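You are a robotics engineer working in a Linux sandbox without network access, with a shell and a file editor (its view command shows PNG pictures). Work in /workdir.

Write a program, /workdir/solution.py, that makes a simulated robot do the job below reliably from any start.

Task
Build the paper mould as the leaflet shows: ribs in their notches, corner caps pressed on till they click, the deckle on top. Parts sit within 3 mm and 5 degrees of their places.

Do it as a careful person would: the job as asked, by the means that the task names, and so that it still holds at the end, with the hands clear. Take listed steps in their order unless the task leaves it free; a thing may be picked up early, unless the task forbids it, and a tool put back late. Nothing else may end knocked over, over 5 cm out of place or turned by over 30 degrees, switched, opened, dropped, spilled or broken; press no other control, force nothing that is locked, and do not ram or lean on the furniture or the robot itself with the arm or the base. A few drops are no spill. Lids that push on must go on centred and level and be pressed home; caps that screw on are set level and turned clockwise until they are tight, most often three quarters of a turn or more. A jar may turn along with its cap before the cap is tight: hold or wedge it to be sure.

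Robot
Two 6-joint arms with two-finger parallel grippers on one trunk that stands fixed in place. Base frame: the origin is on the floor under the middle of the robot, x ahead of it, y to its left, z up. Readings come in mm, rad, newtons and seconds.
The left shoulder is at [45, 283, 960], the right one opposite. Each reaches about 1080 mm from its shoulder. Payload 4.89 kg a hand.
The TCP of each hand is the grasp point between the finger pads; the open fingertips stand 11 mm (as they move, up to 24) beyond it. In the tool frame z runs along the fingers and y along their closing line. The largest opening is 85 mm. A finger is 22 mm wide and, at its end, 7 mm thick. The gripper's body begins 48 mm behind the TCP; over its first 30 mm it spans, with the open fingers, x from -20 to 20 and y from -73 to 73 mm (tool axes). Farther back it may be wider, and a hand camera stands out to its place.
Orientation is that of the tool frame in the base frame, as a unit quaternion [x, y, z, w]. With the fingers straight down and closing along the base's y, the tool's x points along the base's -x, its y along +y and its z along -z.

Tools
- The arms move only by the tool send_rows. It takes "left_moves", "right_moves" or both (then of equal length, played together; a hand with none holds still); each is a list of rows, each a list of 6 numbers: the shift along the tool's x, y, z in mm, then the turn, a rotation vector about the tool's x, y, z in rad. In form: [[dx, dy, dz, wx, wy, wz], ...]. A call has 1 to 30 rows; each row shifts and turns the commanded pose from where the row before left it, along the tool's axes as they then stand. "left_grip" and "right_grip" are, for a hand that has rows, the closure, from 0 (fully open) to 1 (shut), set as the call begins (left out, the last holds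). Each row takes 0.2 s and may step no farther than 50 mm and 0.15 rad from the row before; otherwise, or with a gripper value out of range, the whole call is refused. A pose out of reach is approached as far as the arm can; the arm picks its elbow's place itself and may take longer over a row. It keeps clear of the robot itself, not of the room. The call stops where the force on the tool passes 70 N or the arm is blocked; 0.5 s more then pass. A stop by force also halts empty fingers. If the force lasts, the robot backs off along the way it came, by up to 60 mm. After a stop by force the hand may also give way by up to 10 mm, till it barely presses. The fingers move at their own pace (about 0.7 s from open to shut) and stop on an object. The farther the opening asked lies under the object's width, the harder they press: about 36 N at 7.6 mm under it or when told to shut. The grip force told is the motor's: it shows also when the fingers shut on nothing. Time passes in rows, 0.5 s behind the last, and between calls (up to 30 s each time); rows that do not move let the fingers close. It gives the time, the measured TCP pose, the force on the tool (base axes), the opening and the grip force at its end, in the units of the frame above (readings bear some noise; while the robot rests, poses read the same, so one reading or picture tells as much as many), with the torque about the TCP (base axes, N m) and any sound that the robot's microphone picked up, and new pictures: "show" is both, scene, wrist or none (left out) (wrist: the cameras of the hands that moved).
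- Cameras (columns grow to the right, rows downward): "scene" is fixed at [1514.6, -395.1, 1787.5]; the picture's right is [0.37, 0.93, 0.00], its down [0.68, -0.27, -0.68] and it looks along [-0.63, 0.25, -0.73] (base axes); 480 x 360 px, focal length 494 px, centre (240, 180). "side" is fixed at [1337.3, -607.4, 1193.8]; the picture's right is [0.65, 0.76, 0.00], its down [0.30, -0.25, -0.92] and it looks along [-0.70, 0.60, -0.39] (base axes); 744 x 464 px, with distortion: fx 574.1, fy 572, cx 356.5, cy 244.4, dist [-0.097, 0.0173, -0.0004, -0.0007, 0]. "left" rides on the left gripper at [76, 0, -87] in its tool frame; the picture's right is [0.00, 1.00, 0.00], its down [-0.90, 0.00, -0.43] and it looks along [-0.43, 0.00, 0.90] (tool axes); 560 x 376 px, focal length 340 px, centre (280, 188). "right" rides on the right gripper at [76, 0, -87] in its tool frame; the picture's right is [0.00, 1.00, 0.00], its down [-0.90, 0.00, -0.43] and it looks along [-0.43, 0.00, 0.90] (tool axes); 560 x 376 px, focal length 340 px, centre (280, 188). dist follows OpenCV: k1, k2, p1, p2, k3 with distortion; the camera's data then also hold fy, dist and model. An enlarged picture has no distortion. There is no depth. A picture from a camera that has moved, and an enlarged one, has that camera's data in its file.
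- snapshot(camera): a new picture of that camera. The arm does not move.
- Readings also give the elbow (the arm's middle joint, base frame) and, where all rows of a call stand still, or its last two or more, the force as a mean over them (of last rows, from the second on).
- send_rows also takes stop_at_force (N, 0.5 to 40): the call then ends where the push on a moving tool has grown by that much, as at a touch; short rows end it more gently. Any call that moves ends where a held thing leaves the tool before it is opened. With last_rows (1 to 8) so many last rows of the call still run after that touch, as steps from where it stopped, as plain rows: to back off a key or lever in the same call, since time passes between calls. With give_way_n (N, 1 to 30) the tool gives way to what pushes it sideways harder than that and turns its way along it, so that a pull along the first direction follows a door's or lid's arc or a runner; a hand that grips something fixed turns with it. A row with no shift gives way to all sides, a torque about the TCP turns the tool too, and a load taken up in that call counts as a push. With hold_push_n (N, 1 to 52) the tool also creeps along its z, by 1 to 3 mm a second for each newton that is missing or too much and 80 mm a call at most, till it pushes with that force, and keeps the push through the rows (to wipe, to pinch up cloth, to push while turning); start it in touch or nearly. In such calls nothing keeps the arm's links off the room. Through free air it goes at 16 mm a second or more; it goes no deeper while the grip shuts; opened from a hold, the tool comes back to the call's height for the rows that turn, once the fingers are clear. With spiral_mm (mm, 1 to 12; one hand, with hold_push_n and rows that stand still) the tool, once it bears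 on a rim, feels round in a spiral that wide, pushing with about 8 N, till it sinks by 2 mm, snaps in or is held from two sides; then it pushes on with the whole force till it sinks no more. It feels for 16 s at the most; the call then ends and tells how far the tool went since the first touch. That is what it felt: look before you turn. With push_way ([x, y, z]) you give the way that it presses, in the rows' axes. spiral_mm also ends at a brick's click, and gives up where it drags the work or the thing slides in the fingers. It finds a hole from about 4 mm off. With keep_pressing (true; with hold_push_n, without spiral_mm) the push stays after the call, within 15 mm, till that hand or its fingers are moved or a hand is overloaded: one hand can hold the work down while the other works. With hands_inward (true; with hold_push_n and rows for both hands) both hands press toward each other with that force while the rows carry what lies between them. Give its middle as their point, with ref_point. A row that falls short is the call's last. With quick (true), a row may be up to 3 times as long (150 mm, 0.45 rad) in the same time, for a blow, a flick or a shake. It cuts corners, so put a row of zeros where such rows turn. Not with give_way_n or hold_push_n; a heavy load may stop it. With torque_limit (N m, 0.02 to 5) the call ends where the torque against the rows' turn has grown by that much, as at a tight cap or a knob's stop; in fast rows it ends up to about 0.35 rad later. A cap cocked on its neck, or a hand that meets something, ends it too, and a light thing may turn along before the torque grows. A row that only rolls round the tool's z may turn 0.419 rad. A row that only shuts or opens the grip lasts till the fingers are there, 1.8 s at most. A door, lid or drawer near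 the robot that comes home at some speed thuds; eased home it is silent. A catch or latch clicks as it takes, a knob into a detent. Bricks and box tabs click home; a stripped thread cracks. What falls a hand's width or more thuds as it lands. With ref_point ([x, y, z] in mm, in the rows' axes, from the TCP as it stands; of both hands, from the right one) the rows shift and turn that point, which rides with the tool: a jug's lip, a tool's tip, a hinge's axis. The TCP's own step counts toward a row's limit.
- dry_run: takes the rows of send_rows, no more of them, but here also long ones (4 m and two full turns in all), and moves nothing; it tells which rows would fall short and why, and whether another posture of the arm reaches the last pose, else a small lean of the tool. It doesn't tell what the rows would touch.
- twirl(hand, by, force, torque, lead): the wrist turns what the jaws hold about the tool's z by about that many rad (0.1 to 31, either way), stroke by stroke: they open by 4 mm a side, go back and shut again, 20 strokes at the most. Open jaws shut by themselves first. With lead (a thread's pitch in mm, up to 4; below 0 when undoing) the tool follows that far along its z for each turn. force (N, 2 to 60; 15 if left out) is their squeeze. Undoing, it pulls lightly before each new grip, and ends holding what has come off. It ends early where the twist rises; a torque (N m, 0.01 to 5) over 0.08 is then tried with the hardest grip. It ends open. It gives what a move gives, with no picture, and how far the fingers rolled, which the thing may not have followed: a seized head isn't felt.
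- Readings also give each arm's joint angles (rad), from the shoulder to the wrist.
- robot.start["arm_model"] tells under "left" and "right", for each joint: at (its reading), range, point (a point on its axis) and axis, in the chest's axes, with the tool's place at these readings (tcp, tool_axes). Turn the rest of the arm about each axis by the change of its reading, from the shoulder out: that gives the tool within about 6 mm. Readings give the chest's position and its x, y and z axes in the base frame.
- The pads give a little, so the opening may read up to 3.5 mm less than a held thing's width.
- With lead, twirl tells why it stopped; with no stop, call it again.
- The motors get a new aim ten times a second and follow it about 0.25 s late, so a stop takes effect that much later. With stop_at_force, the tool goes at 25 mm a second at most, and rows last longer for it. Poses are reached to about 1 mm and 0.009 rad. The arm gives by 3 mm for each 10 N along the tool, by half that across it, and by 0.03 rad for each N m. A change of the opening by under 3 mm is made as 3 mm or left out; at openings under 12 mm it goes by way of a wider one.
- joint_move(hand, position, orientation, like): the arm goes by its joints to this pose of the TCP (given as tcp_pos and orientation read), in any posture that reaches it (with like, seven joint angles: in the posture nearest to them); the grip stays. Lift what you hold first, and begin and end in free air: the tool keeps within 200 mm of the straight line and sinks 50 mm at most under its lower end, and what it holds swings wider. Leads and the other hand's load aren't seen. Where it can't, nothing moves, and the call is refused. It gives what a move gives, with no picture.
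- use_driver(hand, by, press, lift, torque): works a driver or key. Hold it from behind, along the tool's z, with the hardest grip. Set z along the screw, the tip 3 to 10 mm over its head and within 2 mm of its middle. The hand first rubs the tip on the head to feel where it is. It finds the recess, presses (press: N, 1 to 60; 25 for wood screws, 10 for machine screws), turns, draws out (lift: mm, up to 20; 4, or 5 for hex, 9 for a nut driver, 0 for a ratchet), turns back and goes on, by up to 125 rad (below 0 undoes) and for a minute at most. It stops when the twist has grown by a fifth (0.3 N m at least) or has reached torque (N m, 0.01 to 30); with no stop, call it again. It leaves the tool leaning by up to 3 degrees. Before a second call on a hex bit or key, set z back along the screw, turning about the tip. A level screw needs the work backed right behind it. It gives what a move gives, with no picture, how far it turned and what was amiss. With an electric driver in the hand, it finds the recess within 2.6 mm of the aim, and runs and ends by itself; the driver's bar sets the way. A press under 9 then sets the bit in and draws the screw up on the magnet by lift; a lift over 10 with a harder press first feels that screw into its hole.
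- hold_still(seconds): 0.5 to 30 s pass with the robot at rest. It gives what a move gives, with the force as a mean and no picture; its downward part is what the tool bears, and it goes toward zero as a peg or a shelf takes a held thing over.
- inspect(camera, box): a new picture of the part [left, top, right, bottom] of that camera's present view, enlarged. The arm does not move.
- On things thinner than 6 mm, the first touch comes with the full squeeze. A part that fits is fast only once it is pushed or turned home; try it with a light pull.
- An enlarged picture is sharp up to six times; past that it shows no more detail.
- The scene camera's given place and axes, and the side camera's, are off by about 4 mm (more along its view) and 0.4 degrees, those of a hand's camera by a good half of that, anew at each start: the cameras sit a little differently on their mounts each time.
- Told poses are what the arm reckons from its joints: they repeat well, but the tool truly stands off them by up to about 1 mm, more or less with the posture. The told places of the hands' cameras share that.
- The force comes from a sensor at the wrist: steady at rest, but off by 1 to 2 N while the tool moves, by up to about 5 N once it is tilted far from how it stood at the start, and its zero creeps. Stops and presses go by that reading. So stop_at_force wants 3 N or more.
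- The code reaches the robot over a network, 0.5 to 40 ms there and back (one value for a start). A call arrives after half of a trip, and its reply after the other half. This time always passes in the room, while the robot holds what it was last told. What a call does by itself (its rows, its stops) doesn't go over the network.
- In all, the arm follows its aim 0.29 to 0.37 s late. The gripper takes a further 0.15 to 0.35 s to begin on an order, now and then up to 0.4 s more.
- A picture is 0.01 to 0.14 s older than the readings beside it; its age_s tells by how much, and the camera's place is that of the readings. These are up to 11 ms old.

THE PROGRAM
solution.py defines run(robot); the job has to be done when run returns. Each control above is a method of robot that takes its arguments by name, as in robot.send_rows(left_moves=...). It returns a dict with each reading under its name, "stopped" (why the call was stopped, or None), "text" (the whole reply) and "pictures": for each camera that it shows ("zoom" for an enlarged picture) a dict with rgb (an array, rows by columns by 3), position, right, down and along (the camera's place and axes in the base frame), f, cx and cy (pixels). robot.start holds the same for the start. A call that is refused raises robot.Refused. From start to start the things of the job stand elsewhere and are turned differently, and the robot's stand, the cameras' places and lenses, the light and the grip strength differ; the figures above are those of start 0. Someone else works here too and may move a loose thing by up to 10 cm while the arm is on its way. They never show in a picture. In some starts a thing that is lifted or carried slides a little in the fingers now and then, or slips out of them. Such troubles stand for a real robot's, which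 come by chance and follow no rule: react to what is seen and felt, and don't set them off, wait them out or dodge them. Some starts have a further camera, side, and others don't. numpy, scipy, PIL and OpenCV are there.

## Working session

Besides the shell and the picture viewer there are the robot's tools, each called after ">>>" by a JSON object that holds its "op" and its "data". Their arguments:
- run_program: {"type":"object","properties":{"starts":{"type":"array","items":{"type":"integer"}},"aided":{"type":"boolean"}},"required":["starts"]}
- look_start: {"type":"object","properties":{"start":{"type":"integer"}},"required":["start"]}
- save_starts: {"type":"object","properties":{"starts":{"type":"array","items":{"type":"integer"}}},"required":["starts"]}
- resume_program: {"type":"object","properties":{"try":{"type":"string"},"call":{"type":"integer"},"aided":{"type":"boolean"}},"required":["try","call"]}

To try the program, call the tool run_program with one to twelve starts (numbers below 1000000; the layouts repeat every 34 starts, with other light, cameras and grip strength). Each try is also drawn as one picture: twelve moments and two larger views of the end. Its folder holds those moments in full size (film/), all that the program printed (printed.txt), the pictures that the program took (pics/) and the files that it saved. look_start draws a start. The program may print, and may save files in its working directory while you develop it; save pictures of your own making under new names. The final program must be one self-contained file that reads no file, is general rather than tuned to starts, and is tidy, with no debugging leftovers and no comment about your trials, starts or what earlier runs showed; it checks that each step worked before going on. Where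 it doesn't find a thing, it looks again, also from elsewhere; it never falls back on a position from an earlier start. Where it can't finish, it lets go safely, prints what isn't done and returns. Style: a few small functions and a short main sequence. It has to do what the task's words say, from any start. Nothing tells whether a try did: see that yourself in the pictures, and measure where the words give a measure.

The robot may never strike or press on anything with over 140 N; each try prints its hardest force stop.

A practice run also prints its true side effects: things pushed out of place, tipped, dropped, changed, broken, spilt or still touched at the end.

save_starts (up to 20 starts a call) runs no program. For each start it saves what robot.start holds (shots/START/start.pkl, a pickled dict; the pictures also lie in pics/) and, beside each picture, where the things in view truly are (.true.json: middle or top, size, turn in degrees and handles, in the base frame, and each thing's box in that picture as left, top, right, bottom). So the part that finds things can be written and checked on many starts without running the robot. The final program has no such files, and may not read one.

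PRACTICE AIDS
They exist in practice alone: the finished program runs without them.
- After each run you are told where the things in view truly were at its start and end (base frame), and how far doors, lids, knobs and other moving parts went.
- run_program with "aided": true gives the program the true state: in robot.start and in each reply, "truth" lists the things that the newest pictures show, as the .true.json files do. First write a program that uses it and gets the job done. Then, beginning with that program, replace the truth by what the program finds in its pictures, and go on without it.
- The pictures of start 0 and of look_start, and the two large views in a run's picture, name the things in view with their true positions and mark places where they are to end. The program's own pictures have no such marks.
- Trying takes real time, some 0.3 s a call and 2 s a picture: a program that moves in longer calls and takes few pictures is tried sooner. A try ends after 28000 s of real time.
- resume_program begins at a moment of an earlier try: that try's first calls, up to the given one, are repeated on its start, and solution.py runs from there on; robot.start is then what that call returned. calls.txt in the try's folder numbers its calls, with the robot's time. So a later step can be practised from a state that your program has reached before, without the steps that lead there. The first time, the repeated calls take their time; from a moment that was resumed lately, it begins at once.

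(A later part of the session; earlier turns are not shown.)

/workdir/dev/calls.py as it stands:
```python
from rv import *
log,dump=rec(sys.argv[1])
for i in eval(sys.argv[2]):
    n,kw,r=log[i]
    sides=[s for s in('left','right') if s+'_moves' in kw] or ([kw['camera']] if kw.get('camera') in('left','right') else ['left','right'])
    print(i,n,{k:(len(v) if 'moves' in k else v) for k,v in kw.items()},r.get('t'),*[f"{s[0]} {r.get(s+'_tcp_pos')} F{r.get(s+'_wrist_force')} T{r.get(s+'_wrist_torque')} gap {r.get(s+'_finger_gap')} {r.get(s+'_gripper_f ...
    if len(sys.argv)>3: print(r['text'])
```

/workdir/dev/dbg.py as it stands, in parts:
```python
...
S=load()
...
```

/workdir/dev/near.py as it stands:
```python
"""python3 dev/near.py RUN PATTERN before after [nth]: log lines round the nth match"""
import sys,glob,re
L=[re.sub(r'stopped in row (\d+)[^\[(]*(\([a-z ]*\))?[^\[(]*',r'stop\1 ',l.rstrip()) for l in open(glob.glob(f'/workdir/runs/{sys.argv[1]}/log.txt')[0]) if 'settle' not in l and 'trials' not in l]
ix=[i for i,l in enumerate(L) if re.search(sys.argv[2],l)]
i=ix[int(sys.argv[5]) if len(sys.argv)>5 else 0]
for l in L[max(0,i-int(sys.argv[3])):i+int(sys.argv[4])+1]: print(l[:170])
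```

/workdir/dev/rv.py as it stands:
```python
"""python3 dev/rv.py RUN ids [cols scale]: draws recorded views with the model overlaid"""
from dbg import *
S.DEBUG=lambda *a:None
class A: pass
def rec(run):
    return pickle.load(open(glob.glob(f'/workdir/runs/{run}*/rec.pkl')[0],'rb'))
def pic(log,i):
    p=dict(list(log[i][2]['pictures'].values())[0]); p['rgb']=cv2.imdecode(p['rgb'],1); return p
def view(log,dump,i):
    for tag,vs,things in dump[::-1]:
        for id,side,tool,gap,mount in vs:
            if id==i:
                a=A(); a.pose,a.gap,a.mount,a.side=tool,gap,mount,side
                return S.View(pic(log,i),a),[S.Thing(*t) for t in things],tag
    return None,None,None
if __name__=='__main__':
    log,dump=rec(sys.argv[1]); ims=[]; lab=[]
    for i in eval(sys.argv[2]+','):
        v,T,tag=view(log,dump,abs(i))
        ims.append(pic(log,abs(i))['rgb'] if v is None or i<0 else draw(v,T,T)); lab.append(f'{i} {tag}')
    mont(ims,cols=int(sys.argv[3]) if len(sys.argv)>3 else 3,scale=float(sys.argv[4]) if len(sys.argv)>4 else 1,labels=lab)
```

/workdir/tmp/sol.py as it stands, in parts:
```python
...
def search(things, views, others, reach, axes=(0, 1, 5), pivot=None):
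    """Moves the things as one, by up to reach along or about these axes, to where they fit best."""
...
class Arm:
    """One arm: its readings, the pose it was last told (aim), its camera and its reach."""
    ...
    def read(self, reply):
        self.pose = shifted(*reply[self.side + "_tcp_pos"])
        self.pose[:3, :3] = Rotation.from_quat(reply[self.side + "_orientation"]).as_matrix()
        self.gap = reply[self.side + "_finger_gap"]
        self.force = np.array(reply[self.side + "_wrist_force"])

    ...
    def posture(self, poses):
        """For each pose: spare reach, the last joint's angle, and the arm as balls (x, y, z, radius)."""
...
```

>>> {"op": "run_program", "data": {"starts": [100,101,102,104,107,108,109,110,111,112]}}

```text
start 100: the program ran to its end; ended at 859 s after 611 calls; force stops 0; side effects: none; picture: runs/021_start100/film.png
truly, at the start (base frame, mm): labelled side rail middle [633.0, -83.0, 759.0], turned -178.0 degrees; plain side rail middle [714.0, -152.0, 757.0], turned -179.0 degrees; end rail middle [471.0, -123.0, 751.0], turned 6.0 degrees; end rail middle [687.0, 6.0, 753.0], turned -65.0 degrees; mould rib middle [1018.0, -133.0, 747.0], turned -7.0 degrees; mould rib middle [854.0, -69.0, 747.0], turned -67.0 degrees; mould rib middle [842.0, -207.0, 747.0], turned -106.0 degrees; mould rib middle [953.0, -121.0, 747.0], turned -13.0 degrees; wire screen middle [451.0, 87.0, 757.0], turned -6.0 degrees; deckle frame middle [937.0, 69.0, 746.0], turned 6.0 degrees; corner cap middle [311.0, -48.0, 748.0], turned 34.0 degrees; corner cap middle [411.0, -132.0, 748.0], turned -32.0 degrees; corner cap middle [419.0, -96.0, 748.0], turned -177.0 degrees; corner cap middle [345.0, -163.0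, 748.0], turned 23.0 degrees; mould leaflet middle [763.0, 332.0, 873.0], turned 5.0 degrees
truly, at the end (base frame, mm): labelled side rail middle [653.0, -49.0, 759.0], turned 0.0 degrees; plain side rail middle [654.0, 89.0, 759.0], turned 179.0 degrees; end rail middle [559.0, 21.0, 753.0], turned -1.0 degrees; end rail middle [747.0, 20.0, 753.0], turned 0.0 degrees; mould rib middle [704.0, 21.0, 757.0], turned 0.0 degrees; mould rib middle [602.0, 20.0, 757.0], turned 0.0 degrees; mould rib middle [636.0, 21.0, 757.0], turned 179.0 degrees; mould rib middle [670.0, 20.0, 757.0], turned -1.0 degrees; wire screen middle [654.0, 20.0, 765.0], turned 0.0 degrees; deckle frame middle [654.0, 20.0, 773.0], turned 0.0 degrees; corner cap middle [748.0, 88.0, 775.0], turned 33.0 degrees; corner cap middle [560.0, 90.0, 775.0], turned -33.0 degrees; corner cap middle [559.0, -49.0, 775.0], turned -177.0 degrees; corner cap middle [747.0, -49.0, 775.0], turned 24.0 degrees
labelled side rail: the end rail is no longer where it was
rib 3: the right arm did not get to [815. -34. 784.]: stopped in row 6 (right hand): the held thing left the tool; the commanded pose is now the measured one
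deckle: the frame is no longer where it was
deckle: the frame is no longer where it was
The mould is built.

start 101: the program ran to its end; ended at 780 s after 536 calls; force stops 0; side effects: none; picture: runs/021_start101/film.png
truly, at the start (base frame, mm): labelled side rail middle [649.0, -47.0, 759.0], turned -2.0 degrees; plain side rail middle [618.0, -155.0, 757.0], turned 177.0 degrees; end rail middle [464.0, -120.0, 751.0], turned 1.0 degrees; end rail middle [425.0, -108.0, 751.0], turned 0.0 degrees; mould rib middle [815.0, -116.0, 747.0], turned -176.0 degrees; mould rib middle [849.0, -113.0, 747.0], turned -3.0 degrees; mould rib middle [970.0, -80.0, 747.0], turned 144.0 degrees; mould rib middle [665.0, 58.0, 749.0], turned -122.0 degrees; wire screen middle [438.0, 82.0, 757.0], turned 3.0 degrees; deckle frame middle [918.0, 119.0, 746.0], turned -23.0 degrees; corner cap middle [718.0, -97.0, 748.0], turned -44.0 degrees; corner cap middle [520.0, -106.0, 748.0], turned 9.0 degrees; corner cap middle [382.0, -180.0, 748.0], turned -62.0 degrees; corner cap middle [376.0, -126.0, 748.0], turned 97.0 degrees; mould leaflet middle [558.0, 294.0, 873.0], turned 1.0 degrees
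truly, at the end (base frame, mm): labelled side rail middle [652.0, -50.0, 759.0], turned 0.0 degrees; plain side rail middle [652.0, 88.0, 759.0], turned -180.0 degrees; end rail middle [558.0, 19.0, 753.0], turned 0.0 degrees; end rail middle [746.0, 19.0, 753.0], turned 0.0 degrees; mould rib middle [602.0, 18.0, 757.0], turned -180.0 degrees; mould rib middle [636.0, 18.0, 757.0], turned 0.0 degrees; mould rib middle [703.0, 19.0, 757.0], turned -180.0 degrees; mould rib middle [669.0, 19.0, 757.0], turned -180.0 degrees; wire screen middle [652.0, 19.0, 765.0], turned 0.0 degrees; deckle frame middle [653.0, 19.0, 773.0], turned 0.0 degrees; corner cap middle [558.0, 87.0, 775.0], turned -44.0 degrees; corner cap middle [558.0, -50.0, 775.0], turned 8.0 degrees; corner cap middle [746.0, 88.0, 775.0], turned -60.0 degrees; corner cap middle [746.0, -50.0, 775.0], turned 97.0 degrees; mould leaflet middle [558.0, 294.0, 873.0], turned 1.0 degrees
end rail 2: the end rail is not in the fingers
deckle: the frame is no longer where it was
deckle: the frame is no longer where it was
The mould is built.

start 102: the program ran to its end; ended at 673 s after 494 calls; force stops 0; side effects: none; picture: runs/021_start102/film.png
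truly, at the start (base frame, mm): labelled side rail middle [650.0, -49.0, 759.0], turned 0.0 degrees; plain side rail middle [685.0, -174.0, 757.0], turned -178.0 degrees; end rail middle [490.0, -113.0, 751.0], turned 15.0 degrees; end rail middle [426.0, -101.0, 751.0], turned 0.0 degrees; mould rib middle [637.0, -121.0, 747.0], turned 85.0 degrees; mould rib middle [745.0, 102.0, 749.0], turned -162.0 degrees; mould rib middle [883.0, -118.0, 747.0], turned -14.0 degrees; mould rib middle [968.0, -133.0, 747.0], turned -154.0 degrees; wire screen middle [350.0, 85.0, 757.0], turned -5.0 degrees; deckle frame middle [912.0, 69.0, 746.0], turned -1.0 degrees; corner cap middle [343.0, -36.0, 748.0], turned 53.0 degrees; corner cap middle [656.0, -4.0, 750.0], turned -149.0 degrees; corner cap middle [383.0, -116.0, 748.0], turned -163.0 degrees; corner cap middle [621.0, 67.0, 750.0], turned -63.0 degrees; mould leaflet middle [694.0, 328.0, 873.0], turned 8.0 degrees
truly, at the end (base frame, mm): labelled side rail middle [653.0, -50.0, 759.0], turned 0.0 degrees; plain side rail middle [653.0, 88.0, 759.0], turned -180.0 degrees; end rail middle [559.0, 19.0, 753.0], turned 0.0 degrees; end rail middle [747.0, 19.0, 753.0], turned 0.0 degrees; mould rib middle [636.0, 18.0, 757.0], turned -180.0 degrees; mould rib middle [602.0, 18.0, 757.0], turned 0.0 degrees; mould rib middle [670.0, 19.0, 757.0], turned 0.0 degrees; mould rib middle [704.0, 19.0, 757.0], turned 180.0 degrees; wire screen middle [654.0, 20.0, 765.0], turned 0.0 degrees; deckle frame middle [654.0, 19.0, 773.0], turned 0.0 degrees; corner cap middle [559.0, 88.0, 775.0], turned 52.0 degrees; corner cap middle [747.0, -50.0, 775.0], turned -148.0 degrees; corner cap middle [747.0, 88.0, 775.0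], turned -163.0 degrees; corner cap middle [559.0, -50.0, 775.0], turned -63.0 degrees
plain side rail: the side rail is no longer where it was
The mould is built.

start 104: the program ran to its end; ended at 657 s after 483 calls; force stops 0; side effects: none; picture: runs/021_start104/film.png
truly, at the start (base frame, mm): labelled side rail middle [701.0, -79.0, 759.0], turned -158.0 degrees; plain side rail middle [721.0, -181.0, 757.0], turned 169.0 degrees; end rail middle [619.0, 38.0, 753.0], turned -124.0 degrees; end rail middle [397.0, -73.0, 751.0], turned -10.0 degrees; mould rib middle [889.0, -114.0, 747.0], turned 3.0 degrees; mould rib middle [848.0, -131.0, 747.0], turned 0.0 degrees; mould rib middle [1029.0, -114.0, 747.0], turned 1.0 degrees; mould rib middle [950.0, -124.0, 747.0], turned -6.0 degrees; wire screen middle [380.0, 123.0, 757.0], turned -8.0 degrees; deckle frame middle [928.0, 101.0, 746.0], turned -165.0 degrees; corner cap middle [565.0, -157.0, 748.0], turned 177.0 degrees; corner cap middle [298.0, -133.0, 748.0], turned 88.0 degrees; corner cap middle [446.0, -192.0, 748.0], turned -87.0 degrees; corner cap middle [305.0, 2.0, 748.0], turned -43.0 degrees; mould leaflet middle [594.0, 338.0, 873.0], turned 1.0 degrees
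truly, at the end (base frame, mm): labelled side rail middle [653.0, -50.0, 759.0], turned 0.0 degrees; plain side rail middle [653.0, 88.0, 759.0], turned 180.0 degrees; end rail middle [746.0, 19.0, 753.0], turned 0.0 degrees; end rail middle [558.0, 19.0, 753.0], turned 0.0 degrees; mould rib middle [636.0, 19.0, 757.0], turned 0.0 degrees; mould rib middle [602.0, 19.0, 757.0], turned 0.0 degrees; mould rib middle [704.0, 19.0, 757.0], turned 0.0 degrees; mould rib middle [670.0, 18.0, 757.0], turned 0.0 degrees; wire screen middle [653.0, 20.0, 765.0], turned 0.0 degrees; deckle frame middle [653.0, 20.0, 773.0], turned 179.0 degrees; corner cap middle [559.0, -49.0, 775.0], turned 177.0 degrees; corner cap middle [747.0, 88.0, 775.0], turned 87.0 degrees; corner cap middle [747.0, -50.0, 775.0], turned -89.0 degrees; corner cap middle [559.0, 89.0, 775.0], turned -43.0 degrees; mould leaflet middle [594.0, 338.0, 873.0], turned 1.0 degrees
The mould is built.

start 107: the program ran to its end; ended at 748 s after 518 calls; force stops 0; side effects: none; picture: runs/021_start107/film.png
truly, at the start (base frame, mm): labelled side rail middle [750.0, 1.0, 759.0], turned 0.0 degrees; plain side rail middle [750.0, -105.0, 757.0], turned 180.0 degrees; end rail middle [577.0, -57.0, 751.0], turned 0.0 degrees; end rail middle [535.0, -69.0, 751.0], turned -2.0 degrees; mould rib middle [793.0, 83.0, 749.0], turned 134.0 degrees; mould rib middle [725.0, -45.0, 747.0], turned -86.0 degrees; mould rib middle [923.0, -91.0, 747.0], turned 144.0 degrees; mould rib middle [1019.0, -87.0, 747.0], turned -10.0 degrees; wire screen middle [522.0, 135.0, 757.0], turned -5.0 degrees; deckle frame middle [1053.0, 99.0, 746.0], turned -3.0 degrees; corner cap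 middle [786.0, -162.0, 748.0], turned -125.0 degrees; corner cap middle [486.0, 13.0, 748.0], turned 92.0 degrees; corner cap middle [668.0, -152.0, 748.0], turned -121.0 degrees; corner cap middle [430.0, 1.0, 748.0], turned -62.0 degrees; mould leaflet middle [805.0, 382.0, 873.0], turned -4.0 degrees
truly, at the end (base frame, mm): labelled side rail middle [752.0, 1.0, 759.0], turned 0.0 degrees; plain side rail middle [752.0, 139.0, 759.0], turned 180.0 degrees; end rail middle [657.0, 70.0, 753.0], turned 0.0 degrees; end rail middle [846.0, 69.0, 753.0], turned 0.0 degrees; mould rib middle [700.0, 69.0, 757.0], turned 0.0 degrees; mould rib middle [735.0, 70.0, 757.0], turned 180.0 degrees; mould rib middle [769.0, 69.0, 757.0], turned -180.0 degrees; mould rib middle [803.0, 69.0, 757.0], turned 0.0 degrees; wire screen middle [751.0, 70.0, 765.0], turned 0.0 degrees; deckle frame middle [751.0, 70.0, 773.0], turned 0.0 degrees; corner cap middle [846.0, 1.0, 775.0], turned -122.0 degrees; corner cap middle [658.0, 139.0, 775.0], turned 92.0 degrees; corner cap middle [658.0, 1.0, 775.0], turned -121.0 degrees; corner cap middle [846.0, 138.0, 775.0], turned -61.0 degrees
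rib 4: the rib is not in the fingers
The mould is built.

start 108: the program ran to its end; ended at 644 s after 444 calls; force stops 0; side effects: none; picture: runs/021_start108/film.png
truly, at the start (base frame, mm): labelled side rail middle [600.0, -49.0, 759.0], turned 0.0 degrees; plain side rail middle [606.0, 104.0, 759.0], turned -1.0 degrees; end rail middle [598.0, -153.0, 751.0], turned 72.0 degrees; end rail middle [382.0, -111.0, 751.0], turned 16.0 degrees; mould rib middle [783.0, -130.0, 747.0], turned -59.0 degrees; mould rib middle [784.0, -203.0, 747.0], turned 82.0 degrees; mould rib middle [944.0, -141.0, 747.0], turned 165.0 degrees; mould rib middle [889.0, -125.0, 747.0], turned 174.0 degrees; wire screen middle [371.0, 86.0, 757.0], turned 4.0 degrees; deckle frame middle [869.0, 62.0, 746.0], turned 8.0 degrees; corner cap middle [521.0, -7.0, 750.0], turned -82.0 degrees; corner cap middle [278.0, -106.0, 748.0], turned -161.0 degrees; corner cap middle [242.0, -56.0, 748.0], turned 65.0 degrees; corner cap middle [617.0, -89.0, 748.0], turned 130.0 degrees; mould leaflet middle [585.0, 321.0, 873.0], turned 9.0 degrees
truly, at the end (base frame, mm): labelled side rail middle [602.0, -50.0, 759.0], turned 0.0 degrees; plain side rail middle [603.0, 88.0, 759.0], turned 180.0 degrees; end rail middle [696.0, 19.0, 753.0], turned 0.0 degrees; end rail middle [508.0, 20.0, 753.0], turned 0.0 degrees; mould rib middle [552.0, 18.0, 757.0], turned 0.0 degrees; mould rib middle [586.0, 19.0, 757.0], turned 179.0 degrees; mould rib middle [653.0, 18.0, 757.0], turned 180.0 degrees; mould rib middle [619.0, 18.0, 757.0], turned 180.0 degrees; wire screen middle [603.0, 20.0, 765.0], turned 0.0 degrees; deckle frame middle [603.0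, 20.0, 773.0], turned 0.0 degrees; corner cap middle [508.0, -50.0, 775.0], turned -82.0 degrees; corner cap middle [696.0, -50.0, 775.0], turned -160.0 degrees; corner cap middle [697.0, 88.0, 775.0], turned 70.0 degrees; corner cap middle [509.0, 89.0, 775.0], turned 132.0 degrees; mould leaflet middle [585.0, 321.0, 873.0], turned 9.0 degrees
The mould is built.

start 109: the program ran to its end; ended at 659 s after 470 calls; force stops 0; side effects: none; picture: runs/021_start109/film.png
truly, at the start (base frame, mm): labelled side rail middle [721.0, 69.0, 759.0], turned 90.0 degrees; plain side rail middle [695.0, -91.0, 757.0], turned -179.0 degrees; end rail middle [492.0, -69.0, 751.0], turned 19.0 degrees; end rail middle [378.0, -48.0, 751.0], turned -20.0 degrees; mould rib middle [692.0, -158.0, 747.0], turned -90.0 degrees; mould rib middle [959.0, -68.0, 747.0], turned -180.0 degrees; mould rib middle [922.0, -76.0, 747.0], turned -9.0 degrees; mould rib middle [815.0, -20.0, 747.0], turned -60.0 degrees; wire screen middle [398.0, 158.0, 757.0], turned -5.0 degrees; deckle frame middle [918.0, 137.0, 746.0], turned -166.0 degrees; corner cap middle [374.0, -166.0, 748.0], turned 94.0 degrees; corner cap middle [429.0, -166.0, 748.0], turned 172.0 degrees; corner cap middle [668.0, 109.0, 750.0], turned 175.0 degrees; corner cap middle [310.0, -147.0, 748.0], turned 96.0 degrees; mould leaflet middle [613.0, 394.0, 873.0], turned -2.0 degrees
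truly, at the end (base frame, mm): labelled side rail middle [652.0, 0.0, 759.0], turned 0.0 degrees; plain side rail middle [653.0, 139.0, 759.0], turned 180.0 degrees; end rail middle [558.0, 70.0, 753.0], turned 0.0 degrees; end rail middle [746.0, 70.0, 753.0], turned 0.0 degrees; mould rib middle [636.0, 70.0, 757.0], turned 180.0 degrees; mould rib middle [704.0, 68.0, 757.0], turned 180.0 degrees; mould rib middle [669.0, 69.0, 757.0], turned 0.0 degrees; mould rib middle [601.0, 68.0, 757.0], turned 0.0 degrees; wire screen middle [652.0, 70.0, 765.0], turned 0.0 degrees; deckle frame middle [653.0, 70.0, 773.0], turned 180.0 degrees; corner cap middle [746.0, 1.0, 775.0], turned 94.0 degrees; corner cap middle [558.0, 0.0, 775.0], turned 173.0 degrees; corner cap middle [559.0, 139.0, 775.0], turned 174.0 degrees; corner cap middle [747.0, 138.0, 775.0], turned 96.0 degrees; mould leaflet middle [613.0, 394.0, 873.0], turned -2.0 degrees
The mould is built.

start 110: the program ran to its end; ended at 748 s after 550 calls; force stops 0; side effects: none; picture: runs/021_start110/film.png
truly, at the start (base frame, mm): labelled side rail middle [672.0, -147.0, 758.0], turned 11.0 degrees; plain side rail middle [657.0, -234.0, 757.0], turned 18.0 degrees; end rail middle [426.0, -168.0, 751.0], turned 0.0 degrees; end rail middle [345.0, -164.0, 751.0], turned 16.0 degrees; mould rib middle [555.0, 44.0, 749.0], turned -137.0 degrees; mould rib middle [907.0, -250.0, 747.0], turned 90.0 degrees; mould rib middle [997.0, -139.0, 747.0], turned -175.0 degrees; mould rib middle [905.0, -154.0, 747.0], turned -56.0 degrees; wire screen middle [324.0, 21.0, 757.0], turned 1.0 degrees; deckle frame middle [882.0, 36.0, 746.0], turned -2.0 degrees; corner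 cap middle [473.0, -178.0, 748.0], turned -115.0 degrees; corner cap middle [467.0, -104.0, 748.0], turned -134.0 degrees; mould leaflet middle [617.0, 249.0, 873.0], turned -5.0 degrees
truly, at the end (base frame, mm): labelled side rail middle [601.0, -99.0, 759.0], turned 0.0 degrees; plain side rail middle [600.0, 39.0, 759.0], turned 180.0 degrees; end rail middle [506.0, -30.0, 753.0], turned 0.0 degrees; end rail middle [694.0, -30.0, 753.0], turned 0.0 degrees; mould rib middle [549.0, -31.0, 757.0], turned 1.0 degrees; mould rib middle [617.0, -31.0, 757.0], turned -180.0 degrees; mould rib middle [651.0, -30.0, 757.0], turned -180.0 degrees; mould rib middle [583.0, -30.0, 757.0], turned 1.0 degrees; wire screen middle [600.0, -30.0, 765.0], turned 0.0 degrees; deckle frame middle [882.0, 36.0, 746.0], turned -2.0 degrees; corner cap middle [506.0, 39.0, 775.0], turned -117.0 degrees; corner cap middle [695.0, -99.0, 775.0], turned 130.0 degrees; corner cap middle [239.0, -240.0, 748.0], turned 118.0 degrees; corner cap middle [507.0, -99.0, 775.0], turned -130.0 degrees
plain side rail: the side rail is not in the fingers
cap 4: the cap is not in the fingers
cap 4: the cap is not in the fingers
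cap 4: the cap is not in the fingers
cap 4: the cap is not in the fingers
cap 4: the cap is not in the fingers
Not done: cap 4, deckle

start 111: the program ran to its end; ended at 746 s after 546 calls; force stops 0; side effects: none; picture: runs/021_start111/film.png
truly, at the start (base frame, mm): labelled side rail middle [681.0, 55.0, 759.0], turned -109.0 degrees; plain side rail middle [660.0, -198.0, 757.0], turned 3.0 degrees; end rail middle [443.0, -81.0, 751.0], turned -2.0 degrees; end rail middle [332.0, -104.0, 751.0], turned 116.0 degrees; mould rib middle [600.0, 41.0, 749.0], turned -169.0 degrees; mould rib middle [903.0, -134.0, 747.0], turned -160.0 degrees; mould rib middle [745.0, -135.0, 747.0], turned -108.0 degrees; mould rib middle [987.0, -109.0, 747.0], turned 4.0 degrees; wire screen middle [315.0, 113.0, 757.0], turned -3.0 degrees; deckle frame middle [855.0, 79.0, 746.0], turned 1.0 degrees; corner cap middle [591.0, -118.0, 748.0], turned -156.0 degrees; corner cap middle [257.0, -21.0, 748.0], turned -61.0 degrees; corner cap middle [528.0, -44.0, 750.0], turned 149.0 degrees; corner cap middle [496.0, 60.0, 750.0], turned -164.0 degrees; mould leaflet middle [674.0, 311.0, 873.0], turned 3.0 degrees
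truly, at the end (base frame, mm): labelled side rail middle [602.0, -50.0, 759.0], turned 0.0 degrees; plain side rail middle [602.0, 89.0, 759.0], turned 180.0 degrees; end rail middle [507.0, 20.0, 753.0], turned 0.0 degrees; end rail middle [695.0, 20.0, 753.0], turned 180.0 degrees; mould rib middle [551.0, 19.0, 757.0], turned -180.0 degrees; mould rib middle [619.0, 19.0, 757.0], turned -180.0 degrees; mould rib middle [585.0, 20.0, 757.0], turned -180.0 degrees; mould rib middle [653.0, 19.0, 757.0], turned 0.0 degrees; wire screen middle [602.0, 20.0, 765.0], turned 0.0 degrees; deckle frame middle [602.0, 20.0, 773.0], turned 0.0 degrees; corner cap middle [696.0, -50.0, 775.0], turned -155.0 degrees; corner cap middle [696.0, 89.0, 775.0], turned -56.0 degrees; corner cap middle [508.0, -50.0, 775.0], turned 149.0 degrees; corner cap middle [508.0, 89.0, 775.0], turned -162.0 degrees
labelled side rail: the left arm did not get to [600. -49. 827.]: stopped in row 11 (left hand): the held thing left the tool; the commanded pose is now the measured one
deckle: the frame is no longer where it was
The mould is built.

start 112: the program ran to its end; ended at 708 s after 501 calls; force stops 0; side effects: none; picture: runs/021_start112/film.png
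truly, at the start (base frame, mm): labelled side rail middle [768.0, -4.0, 759.0], turned -96.0 degrees; plain side rail middle [654.0, -216.0, 757.0], turned 29.0 degrees; end rail middle [530.0, -158.0, 751.0], turned 0.0 degrees; end rail middle [455.0, -139.0, 751.0], turned -2.0 degrees; mould rib middle [692.0, 10.0, 749.0], turned -166.0 degrees; mould rib middle [830.0, -153.0, 748.0], turned -164.0 degrees; mould rib middle [943.0, -168.0, 747.0], turned -11.0 degrees; mould rib middle [1007.0, -163.0, 747.0], turned 168.0 degrees; wire screen middle [443.0, 44.0, 757.0], turned 2.0 degrees; deckle frame middle [991.0, 33.0, 746.0], turned 10.0 degrees; corner cap middle [382.0, -177.0, 748.0], turned 159.0 degrees; corner cap middle [630.0, -60.0, 750.0], turned 106.0 degrees; corner cap middle [665.0, -100.0, 750.0], turned 166.0 degrees; corner cap middle [396.0, -238.0, 748.0], turned -122.0 degrees; mould leaflet middle [637.0, 246.0, 873.0], turned 2.0 degrees
truly, at the end (base frame, mm): labelled side rail middle [701.0, -99.0, 759.0], turned 0.0 degrees; plain side rail middle [701.0, 39.0, 759.0], turned -180.0 degrees; end rail middle [607.0, -30.0, 753.0], turned 0.0 degrees; end rail middle [795.0, -30.0, 753.0], turned 0.0 degrees; mould rib middle [650.0, -30.0, 757.0], turned -180.0 degrees; mould rib middle [684.0, -30.0, 757.0], turned -180.0 degrees; mould rib middle [718.0, -30.0, 757.0], turned 0.0 degrees; mould rib middle [752.0, -30.0, 757.0], turned -180.0 degrees; wire screen middle [701.0, -30.0, 765.0], turned 0.0 degrees; deckle frame middle [701.0, -30.0, 773.0], turned 0.0 degrees; corner cap middle [795.0, -99.0, 775.0], turned 159.0 degrees; corner cap middle [607.0, -99.0, 775.0], turned 106.0 degrees; corner cap middle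 [607.0, 39.0, 775.0], turned 166.0 degrees; corner cap middle [795.0, 40.0, 775.0], turned -122.0 degrees
The mould is built.
```

```bash
cd /workdir; python3 dev/near.py 021_start110 'STEP cap 4' 0 26; echo; grep -n "loose" runs/021_start110/log.txt | cut -c1-600 | head -3; echo; python3 dev/near.py 021_start100 'STEP deckle' 0 45
```

```text
#442 STEP cap 4
#442 fit in <cap [ 238.  -239.8  739. ] 0.0> left P[-0.   0.  26.5][-180.    0.  150.]
#445 refit <cap [ 239.6 -241.   738.9] -0.0> 1.00 v445
#449 gripped <cap [ 239.6 -241.   738.9] -0.0> 0.00 [2.43 7.08 -35.28|1 2 -8.1]
#449 TROUBLE the cap is not in the fingers
#450 put back P[ 241.  -233.7  800.7][-180.    -0.1  150.5] 0.00 v450
#457 frame 0.97 [0.48 1.23 -1.03|1 0 -3.3] (v455 v456 v457)
#466 loose (<deckle [882.2  34.6 738.6] -2.0> <cap [ 239.  -240.2  739.4] -0.0>) ()
#466 STEP cap 4
#466 fit in <cap [ 239.  -240.2  739.4] -0.0> left P[-0.   0.  26.5][-180.    0.  150.]
#469 refit <cap [ 239.  -240.5  739.3] -0.0> 1.00 v469
#473 gripped <cap [ 239.  -240.5  739.3] -0.0> 0.00 [2.38 5.81 -38.88|-1 2 -3.6]
#473 TROUBLE the cap is not in the fingers
#474 put back P[ 239.8 -234.3  804.7][179.9  -0.1 150.2] 0.00 v474
#481 frame 0.97 [0.27 0.13 0.45|-1 0 1.3] (v479 v480 v481)
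#490 loose (<deckle [882.2  34.6 738.6] -2.0> <cap [ 238.6 -240.4  739.1] 0.0>) ()
#490 STEP cap 4
#490 fit in <cap [ 238.6 -240.4  739.1] 0.0> left P[-0.   0.  26.5][180.   0. 180.]
#493 refit <cap [ 238.8 -240.7  739. ] -0.0> 1.00 v493
#497 gripped <cap [ 238.8 -240.7  739. ] -0.0> 0.00 [-0.53 8.69 -38.36|-2 6 -2.0]
#497 TROUBLE the cap is not in the fingers
#498 put back P[ 239.3 -232.   803.9][ 179.9   -0.3 -179.9] 0.00 v498
#505 frame 0.92 [-0.42 -0.58 -0.22|0 -1 -0.9] (v503 v504 v505)
#514 loose (<deckle [882.2  34.6 738.6] -2.0> <cap [ 238.3 -240.3  739.6] 0.0>) ()
#514 STEP cap 4
#514 fit in <cap [ 238.3 -240.3  739.6] 0.0> left P[-0.   0.  26.5][180.   0. 180.]
#517 refit <cap [ 239.1 -240.7  739.6] 0.0> 1.00 v517

9:#45 loose (<screen [322.9  20.8 755.2] 1.0> <deckle [882.2  34.6 738.6] -2.0> <side rail [ 672.  -146.5  740.2] 10.8> <side rail [ 656.5 -235.4  739.8] 17.6> <end rail [ 344.1 -165.1  739. ] -74.3> <end rail [ 425.1 -168.7  739.5] -89.9> <rib [ 997.2 -140.2  738.5] -85.3> <rib [554.9  43.9 739.6] -47.2> <rib [ 905.4 -154.7  738.1] 33.7> <rib [ 906.4 -251.6  738.9] 0.3> <cap [ 472.3 -178.5  739.2] 0.0> <cap [ 467.  -105.4  738.7] 0.0> <cap [ 238.  -239.8  739. ] 0.0> <cap [ 286.8 -114.8  738.9] 0.0>) ()
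43:#113 loose (<screen [322.9  20.8 755.2] 1.0> <deckle [882.2  34.6 738.6] -2.0> <end rail [ 344.1 -165.1  739. ] -74.3> <end rail [ 425.1 -168.7  739.5] -89.9> <rib [ 997.2 -140.2  738.5] -85.3> <rib [556.7  97.5 738. ] -2.5> <rib [ 905.4 -154.7  738.1] 33.7> <rib [ 906.4 -251.6  738.9] 0.3> <cap [ 472.3 -178.5  739.2] 0.0> <cap [ 467.  -105.4  738.7] 0.0> <cap [ 238.  -239.8  739. ] 0.0> <cap [ 286.8 -114.8  738.9] 0.0> <side rail [ 646.2 -175.8  738.6] 22.5>) ()
344:#466 loose (<deckle [882.2  34.6 738.6] -2.0> <cap [ 239.  -240.2  739.4] -0.0>) ()

#507 STEP deckle
#507 fit in <deckle [938.2  68.9 739.3] 6.1> left P[-94.    0.   26.5][180.   0.  90.]
#509 refit <deckle [937.6  69.1 739.9] 6.1> 0.93 v509
#513 gripped <deckle [937.6  69.1 739.9] 6.1> 22.10 [0.16 0.49 0.39|0 -3 -3.4]
#516 held <deckle [654.1  20.6 820.6] -0.2> (0.86 0.85) [0.04 0.03 -0.28|-5 0 -1.7] (v516)
#516 frame 1.00 [-0.00 0.26 -0.56|-0 1 0.0] (v516)
#519 held <deckle [654.   20.6 786.9] -0.2> (0.91 0.91) [0.04 -0.07 0.05|0 -0 -0.8] (v518 v519)
#519 frame 0.00 [-0.00 0.00 0.09|-0 -0 0.0] (v518 v519)
#519 TROUBLE the frame is no longer where it was
#520 put back P[559.8  20.9 812.9][179.8   0.   89.9] 22.10 v520
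#529 frame 0.98 [0.33 -0.64 0.60|0 -1 0.9] (v527 v528 v529)
#538 loose (<deckle [938.2  69.1 739.9] 6.1>) ()
#538 STEP deckle
#538 fit in <deckle [938.2  69.1 739.9] 6.1> left P[-94.    0.   26.5][180.   0.  90.]
#541 refit <deckle [937.9  69.4 740.1] 6.1> 0.90 v541
#545 gripped <deckle [937.9  69.4 740.1] 6.1> 22.10 [-0.13 0.34 -0.43|3 0 -1.2]
#548 held <deckle [653.6  20.1 821. ] -0.2> (0.88 0.88) [0.03 -0.02 -0.30|-5 0 -0.4] (v548)
#548 frame 1.00 [-0.00 0.33 -0.71|0 1 0.2] (v548)
#551 held <deckle [654.4  19.7 788.1] -0.3> (0.90 0.92) [0.05 -0.05 0.01|1 0 -0.3] (v550 v551)
#551 frame 0.87 [-0.00 0.45 0.13|-0 0 -2.6] (v550 v551)
#551 align 0 [-0.65 1.08 -0.00|0 0 -2.4] 1.37
#554 held <deckle [653.4  20.7 788.4] -0.4> (0.93 0.94) [-0.00 -0.01 -0.11|-1 0 -0.2] (v553 v554)
#554 frame 0.86 [-0.00 0.35 0.04|-0 -0 -5.5] (v553 v554)
#554 align 1 [0.34 0.48 -0.00|0 0 -6.8] 1.31
#557 held <deckle [653.8  21.4 788.3] -0.7> (0.88 0.88) [0.00 0.01 -0.00|-2 -0 0.3] (v556 v557)
#557 frame 0.82 [-0.00 0.20 0.06|-0 0 -3.2] (v556 v557)
#557 align 2 [-0.06 -0.04 -0.00|0 0 -3.7] 0.50
#558 lowered 11.69 stop10 [-0.5 -0.8 -1.9] [0.04 -0.39 11.69|-4 1 4.3]
#562 held <deckle [653.8  21.7 789.2] -1.1> (0.91 0.92) [0.01 -0.02 0.05|-19 -0 1.5] (v561 v562)
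#562 frame 0.90 [-0.00 0.44 -0.10|0 -0 0.8] (v561 v562)
#562 align 0 [-0.08 0.08 -0.00|0 0 4.6] 0.65
#563 lowered 12.53 stop11 [-0.1 -0.4 -1.1] [-0.04 -0.92 12.53|-14 -4 -0.7]
#567 held <deckle [653.7  23.3 788.4] -0.6> (0.93 0.90) [0.00 0.23 -0.36|7 1 1.5] (v566 v567)
#567 frame 0.00 [0.00 0.00 -0.03|0 -0 -0.0] (v566 v567)
#567 TROUBLE the frame is no longer where it was
#568 put back P[559.7  23.7 816.3][-179.8   -1.3   89.2] 22.10 v568
#577 frame 1.00 [0.11 -0.98 0.51|-0 1 5.5] (v575 v576 v577)
#586 loose (<deckle [938.1  70.  740. ] 6.1>) ()
#586 STEP deckle
#586 fit in <deckle [938.1  70.  740. ] 6.1> left P[-94.   -5.9  28.5][-180.    14.3  -90. ]
#588 refit <deckle [937.9  69.7 740. ] 6.1> 0.92 v588
#592 gripped <deckle [937.9  69.7 740. ] 6.1> 22.10 [0.52 -0.16 -1.50|3 2 1.5]
#595 held <deckle [653.7  20.2 822.7] -0.1> (0.90 0.90) [-0.06 -0.31 -0.31|1 1 0.5] (v595)
#595 frame 1.00 [-0.08 -1.47 0.00|1 -1 3.2] (v595)
#598 held <deckle [654.   18.9 790.8] -0.2> (0.89 0.89) [0.02 0.01 0.04|0 -0 0.4] (v597 v598)
#598 frame 0.98 [-0.55 -0.06 -0.05|-0 -0 4.2] (v597 v598)
```

```bash
cd /workdir; python3 dev/calls.py 021_start110 'range(444,449)' t | cut -c1-900; grep -h "gripped" runs/021_*/log.txt | awk '{print $0}' | sed 's/.*> //' | tr -d '[]' | tr '|' ' ' | awk '{d=sqrt($2*$2+$3*$3+$4*$4); if(d>1.8) print}'
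```

```text
444 send_rows {'left_moves': 18} 606.6 l [241.6, -203.4, 844.2] F[0.5, 0.3, 0.2] T[-0.06, 0.07, 0.03] gap 85.1 0.1 
t: 606.6
left_tcp_pos: [241.6, -203.4, 844.2]
left_orientation: [0.246, 0.969, 0.002, -0.001]
left_wrist_force: [0.5, 0.3, 0.2]
left_wrist_torque: [-0.06, 0.07, 0.03]
left_finger_gap: 85.1
left_gripper_force: 0.1
left_joint angles: [1.079, 0.552, 0.0, 1.662, 2.21, 1.571, 0.581]
left_elbow: [158.9, 219.8, 1321.9]
left hand out of reach, approached as far as the arm can: row 18 (row 18: the arm would meet the other arm; short by 39.0 mm and 0.017 rad)
right_tcp_pos: [332.4, -502.7, 1108.3]
right_orientation: [-0.004, 1.0, 0.003, -0.003]
right_wrist_force: [-0.2, 0.7, -0.6]
right_wrist_torque: [-0.1, 0.0, 0.01]
right_finger_gap: 85.1
right_gripper_force: 0.1
right_joint angles: [-0.785, -0.593, 0.0, 2.065, 1.466, 1.571, -0.794]
right_elbow: [-102.8, -247.4, 1313.0]
left joints allow a turn about the tool's z of: [3.491, -0.524]
chest position: [0.1, -0.1, 960.1]
chest axes: [[1.0, 0.0, 0.0], [0.0, 1.0, 0.0], [0.0, 0.0, 1.0]]
445 snapshot {'camera': 'left'} None l None FNone TNone gap None None 
taken
446 send_rows {'left_moves': 1, 'left_grip': 0.7294117647058824} 608.7 l [242.5, -203.7, 844.1] F[0.4, 0.5, 0.1] T[-0.06, 0.05, 0.02] gap 22.7 0.0 
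t: 608.7
left_tcp_pos: [242.5, -203.7, 844.1]
left_orientation: [0.246, 0.969, 0.0, -0.001]
left_wrist_force: [0.4, 0.5, 0.1]
left_mean force: [0.42, 0.16, 0.08]
left_wrist_torque: [-0.06, 0.05, 0.02]
left_finger_gap: 22.7
left_gripper_force: 0.0
left_joint angles: [1.079, 0.552, 0.0, 1.665, 2.217, 1.569, 0.581]
left_elbow: [158.9, 219.8, 1321.9]
right_tcp_pos: [332.4, -502.5, 1108.3]
right_orientation: [-0.004, 1.0, 0.003, -0.003]
right_wrist_force: [0.2, 0.7, -0.5]
right_mean force: [0.21, 0.67, -0.48]
right_wrist_torque: [-0.11, 0.04, 0.02]
right_finger_gap: 85.1
right_gripper_force: 0.0
right_joint angles: [-0.785, -0.593, 0.0, 2.065, 1.466, 1.571, -0.794]
right_elbow: [-102.9, -247.1, 1311.9]
left joints allow a turn about the tool's z of: [3.491, -0.524]
chest position: [0.1, -0.1, 960.1]
chest axes: [[1.0, 0.0, 0.0], [0.0, 1.0, 0.0], [0.0, 0.0, 1.0]]
447 send_rows {'left_moves': 3} 609.9 l [240.9, -234.0, 813.3] F[0.7, -0.5, -0.1] T[0.07, 0.11, 0.03] gap 22.7 0.1 
t: 609.9
left_tcp_pos: [240.9, -234.0, 813.3]
left_orientation: [0.255, 0.967, 0.0, -0.001]
left_wrist_force: [0.7, -0.5, -0.1]
left_wrist_torque: [0.07, 0.11, 0.03]
left_finger_gap: 22.7
left_gripper_force: 0.1
left_joint angles: [1.101, 0.651, 0.0, 1.587, 2.236, 1.569, 0.585]
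left_elbow: [170.0, 187.0, 1298.1]
left hand out of reach, approached as far as the arm can: row 3 (row 3: the arm would meet the other arm; short by 10.0 mm and 0.0 rad)
right_tcp_pos: [332.4, -502.6, 1108.3]
right_orientation: [-0.004, 1.0, 0.003, -0.003]
right_wrist_force: [0.3, 0.4, -0.6]
right_wrist_torque: [-0.07, 0.04, 0.02]
right_finger_gap: 85.1
right_gripper_force: 0.1
right_joint angles: [-0.785, -0.593, 0.0, 2.065, 1.466, 1.571, -0.794]
right_elbow: [-102.9, -247.1, 1311.9]
left joints allow a turn about the tool's z of: [0.0, -0.175]
chest position: [0.1, -0.1, 960.1]
chest axes: [[1.0, 0.0, 0.0], [0.0, 1.0, 0.0], [0.0, 0.0, 1.0]]
448 send_rows {'left_moves': 8, 'stop_at_force': 7} 611.2 l [241.1, -233.7, 800.7] F[0.3, 0.3, -0.4] T[-0.05, 0.03, 0.03] gap 22.7 0.0 
t: 611.2
left_tcp_pos: [241.1, -233.7, 800.7]
left_orientation: [0.255, 0.967, 0.0, -0.001]
left_wrist_force: [0.3, 0.3, -0.4]
left_wrist_torque: [-0.05, 0.03, 0.03]
left_finger_gap: 22.7
left_gripper_force: 0.0
left_joint angles: [1.101, 0.67, 0.0, 1.595, 2.262, 1.569, 0.585]
left_elbow: [173.0, 182.1, 1293.1]
left hand out of reach, approached as far as the arm can: row 3 (row 3: the arm would meet the other arm; short by 3.0 mm and 0.0 rad)
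right_tcp_pos: [332.4, -502.5, 1108.3]
right_orientation: [-0.004, 1.0, 0.003, -0.003]
right_wrist_force: [0.4, 1.0, -0.6]
right_wrist_torque: [-0.14, 0.07, 0.01]
right_finger_gap: 85.1
right_gripper_force: 0.0
right_joint angles: [-0.785, -0.593, 0.0, 2.065, 1.466, 1.571, -0.794]
right_elbow: [-102.9, -247.1, 1311.9]
left joints allow a turn about the tool's z of: [0.0, -0.175]
chest position: [0.1, -0.1, 960.1]
chest axes: [[1.0, 0.0, 0.0], [0.0, 1.0, 0.0], [0.0, 0.0, 1.0]]
7.90 -0.25 -2.03 0.35 -3 0 -1.8
0.00 2.43 7.08 -35.28 1 2 -8.1
0.00 2.38 5.81 -38.88 -1 2 -3.6
0.00 -0.53 8.69 -38.36 -2 6 -2.0
0.00 0.58 9.98 -47.14 -2 -0 0.1
0.00 8.42 4.42 -43.70 4 -0 -11.7
```

```bash
cd /workdir/dev; cat > t21.py <<'EOF'
from rv import *
import re
keys=set()
for d in sorted(glob.glob('/workdir/runs/02[01]*/')):
    log,dump=rec(d.split('/')[-2])
    for i,(n,kw,r) in enumerate(log):
        keys|=set(r.keys())
        for l in r['text'].split('\n') if 'text' in r else ():
            if 'reach' in l or 'short' in l:
                s='left' if l.startswith('left') else 'right'
                print(d[-12:],i,r.get(s+'_tcp_pos'),l[:200].replace('approached as far as the arm can',''))
print(keys)
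EOF
python3 t21.py | cut -c1-900 | awk 'NR<40 || /keys|{/'
```

```text
21_start110/ 444 [241.6, -203.4, 844.2] left hand out of reach, : row 18 (row 18: the arm would meet the other arm; short by 39.0 mm and 0.017 rad)
21_start110/ 447 [240.9, -234.0, 813.3] left hand out of reach, : row 3 (row 3: the arm would meet the other arm; short by 10.0 mm and 0.0 rad)
21_start110/ 448 [241.1, -233.7, 800.7] left hand out of reach, : row 3 (row 3: the arm would meet the other arm; short by 3.0 mm and 0.0 rad)
21_start110/ 452 [240.8, -233.7, 819.5] left hand out of reach, : row 3 (row 3: the arm would meet the other arm; short by 11.0 mm and 0.0 rad)
21_start110/ 468 [241.5, -211.1, 828.3] left hand out of reach, : row 18 (row 18: the arm would meet the other arm; short by 24.0 mm and 0.017 rad)
21_start110/ 471 [239.6, -234.3, 810.8] left hand out of reach, : row 2 (row 2: the arm would meet the other arm; short by 8.0 mm and 0.0 rad)
21_start110/ 472 [239.8, -234.3, 804.7] left hand out of reach, : row 2 (row 2: the arm would meet the other arm; short by 4.0 mm and 0.0 rad)
21_start110/ 476 [239.6, -234.3, 814.7] left hand out of reach, : row 2 (row 2: the arm would meet the other arm; short by 11.0 mm and 0.0 rad)
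21_start110/ 495 [239.2, -232.0, 815.2] left hand out of reach, : row 1 (row 1: the arm would meet the other arm; short by 13.0 mm and 0.0 rad)
21_start110/ 496 [239.3, -232.0, 804.0] left hand out of reach, : row 3 (row 3: the arm would meet the other arm; short by 3.0 mm and 0.0 rad)
21_start110/ 500 [239.3, -232.1, 817.5] left hand out of reach, : row 2 (row 2: the arm would meet the other arm; short by 8.0 mm and 0.0 rad)
21_start110/ 519 [238.4, -230.6, 817.1] left hand out of reach, : row 1 (row 1: the arm would meet the other arm; short by 14.0 mm and 0.0 rad)
21_start110/ 520 [238.5, -230.7, 813.2] left hand out of reach, : row 2 (row 2: the arm would meet the other arm; short by 5.0 mm and 0.0 rad)
21_start110/ 524 [238.5, -230.4, 820.0] left hand out of reach, : row 1 (row 1: the arm would meet the other arm; short by 4.0 mm and 0.0 rad)
21_start110/ 540 [240.5, -215.8, 824.0] left hand out of reach, : row 18 (row 18: the arm would meet the other arm; short by 15.0 mm and 0.017 rad)
21_start110/ 543 [238.5, -231.1, 813.3] left hand out of reach, : row 2 (row 2: the arm would meet the other arm; short by 12.0 mm and 0.0 rad)
21_start110/ 544 [238.4, -230.9, 809.3] left hand out of reach, : row 2 (row 2: the arm would meet the other arm; short by 5.0 mm and 0.0 rad)
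21_start110/ 548 [238.4, -230.6, 830.3] left hand out of reach, : row 3 (row 3: the arm would meet the other arm; short by 11.0 mm and 0.0 rad)
{'stopped in row 18 (left hand)', 'stopped in row 14 (left hand)', 'stopped in row 19 (left hand)', 'stopped in row 6 (right hand)', 'left_wrist_torque', 'stopped in row 20 (right hand)', 'stopped in row 8 (right hand)', 'stopped in row 23 (right hand)', 'stopped in row 11 (right hand)', 'stopped in row 15 (right hand)', 'left_elbow', 'stopped in row 7 (left hand)', 'left_finger_gap', 'chest position', 'the right upper arm leant on something, up to 20 N', 'left_mean force', '2.50 times; it has an f, cx and cy of its own', '2.98 times; it has an f, cx and cy of its own', 'the right upper arm leant on something, up to 9 N', 'right_wrist_torque', 'right_wrist_force', 'stopped in row 8 (left hand)', 'stopped in row 20 (left hand)', 'right_mean force', "right joints allow a turn about the tool's z of", 'stopped in row 19 (right hand)', 'heard', 'stopped in row 12 (left hand)', 'the right uppe
```

```bash
cd /workdir/dev; cat > odd.py <<'EOF'
"""unusual reply lines: python3 odd.py PREFIX"""
from rv import *
import re
usual=re.compile(r'^(t:|left_|right_|chest|taken|(left|right) joints allow|heard|enlarged|stopped in row \d+ \((left|right) hand\): the force on the tool changed)')
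for d in sorted(glob.glob(f'/workdir/runs/{sys.argv[1]}*/')):
    try: log,dump=rec(d.split('/')[-2])
    except Exception: continue
    for i,(n,kw,r) in enumerate(log):
        for l in r.get('text','').split('\n') if n=='send_rows' else ():
            if not usual.match(l) and not (len(sys.argv)>2 and re.search(sys.argv[2],l)):
                ss=[s for s in('left','right') if s+'_moves' in kw]
                print(d[-13:-1],i,ss,[r[s+'_tcp_pos'] for s in ss],l[:130])
EOF
python3 odd.py 02 'out of reach|left the tool' | head -60
```

```text
021_start110 453 ['left'] [[241.5, -231.4, 813.1]] the right upper arm leant on something, up to 14 N
021_start110 454 ['left'] [[628.1, -36.5, 898.5]] the right upper arm leant on something, up to 14 N
021_start110 477 ['left'] [[240.1, -232.7, 810.2]] the right upper arm leant on something, up to 9 N
021_start110 478 ['left'] [[629.0, -37.6, 892.7]] the right upper arm leant on something, up to 8 N
021_start110 549 ['left'] [[240.1, -226.6, 820.4]] the right upper arm leant on something, up to 20 N
021_start110 550 ['left'] [[323.8, 509.9, 1110.0]] the right upper arm leant on something, up to 20 N
```

```bash
cd /workdir/dev; cat > t22.py <<'EOF'
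from rv import *
log,dump=rec('021_start110')
st=log[0][2]
class B: pass
b=B(); b.robot=B(); b.robot.start=dict(st); b.table=740
b.robot.start['pictures']={k:{**p,'rgb':cv2.imdecode(p['rgb'],1)} for k,p in st['pictures'].items()}
arms={s:S.Arm(b,s) for s in('left','right')}
m=st['arm_model']['right']
for p,a,t in zip(m['point'],m['axis'],m['at']): print(np.round(p),np.round(a,2),t)
print(arms['right'].base, st['right_elbow'])
for i in (444,448,453,549):
    r=log[i][2]
    for s in arms: arms[s].read(r)
    L=arms['left'].posture([arms['left'].pose])[2][0]; R=arms['right'].posture([arms['right'].pose])[2][0]
    if i==448: print(L.round(),R.round())
    print(i,(np.linalg.norm(L[:,:3]-arms['right'].base,axis=1)-L[:,3]).round())
EOF
python3 t22.py; cp ../runs/021_start110/film/$(ls ../runs/021_start110/film | sed -n 11p) ../tmp/a.png; ls ../runs/021_start110/film
```

```text
[  60. -420.    0.] [0. 0. 1.] -0.1487
[  80. -284.    0.] [0.15 0.99 0.  ] 0.24801
[  80. -284.    0.] [0. 0. 0.] 0.0
[ 164. -428.  412.] [0.15 0.99 0.  ] 1.4652
[ 548. -486.  356.] [-0.15 -0.99  0.  ] 1.71322
[ 567. -360.  356.] [-0.99  0.15  0.  ] 1.57411
[ 666. -376.  256.] [-0. -0. -1.] -0.14731
[  60.1 -420.1  960.1] [164.0, -429.0, 1372.1]
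444 [631. 569. 511. 458. 401. 298. 254. 244. 238. 305. 219. 252. 327. 245.]
[[ 207.  131. 1243.   50.]
 [ 234.   77. 1193.   50.]
 [ 261.   24. 1143.   50.]
 [ 289.  -30. 1093.   50.]
 [ 316.  -84. 1043.   62.]
 [ 196. -145. 1043.   58.]
 [ 242. -234. 1043.   55.]
 [ 241. -234.  991.   48.]
 [ 241. -234.  931.   45.]
 [ 263. -195.  861.   26.]
 [ 219. -273.  861.   26.]
 [ 175. -196.  893.   26.]
 [ 263. -195.  806.   18.]
 [ 219. -273.  806.   18.]] [[ -53. -308. 1320.   50.]
 [   3. -363. 1328.   50.]
 [  58. -418. 1336.   50.]
 [ 113. -473. 1343.   50.]
 [ 168. -528. 1351.   62.]
 [ 263. -433. 1351.   58.]
 [ 334. -504. 1350.   55.]
 [ 334. -504. 1298.   48.]
 [ 333. -503. 1238.   45.]
 [ 332. -458. 1169.   26.]
 [ 333. -548. 1168.   26.]
 [ 257. -504. 1201.   26.]
 [ 332. -458. 1114.   18.]
 [ 333. -548. 1113.   18.]]
448 [587. 526. 470. 421. 368. 260. 218. 214. 217. 293. 212. 235. 323. 248.]
453 [592. 530. 474. 423. 369. 262. 219. 214. 215. 290. 209. 232. 318. 243.]
549 [598. 536. 479. 427. 372. 266. 223. 216. 216. 290. 208. 270. 317. 242.]
00_0s.png
01_26s.png
02_68s.png
03_110s.png
04_139s.png
05_173s.png
06_243s.png
07_304s.png
08_380s.png
09_477s.png
10_654s.png
11_748s.png
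```

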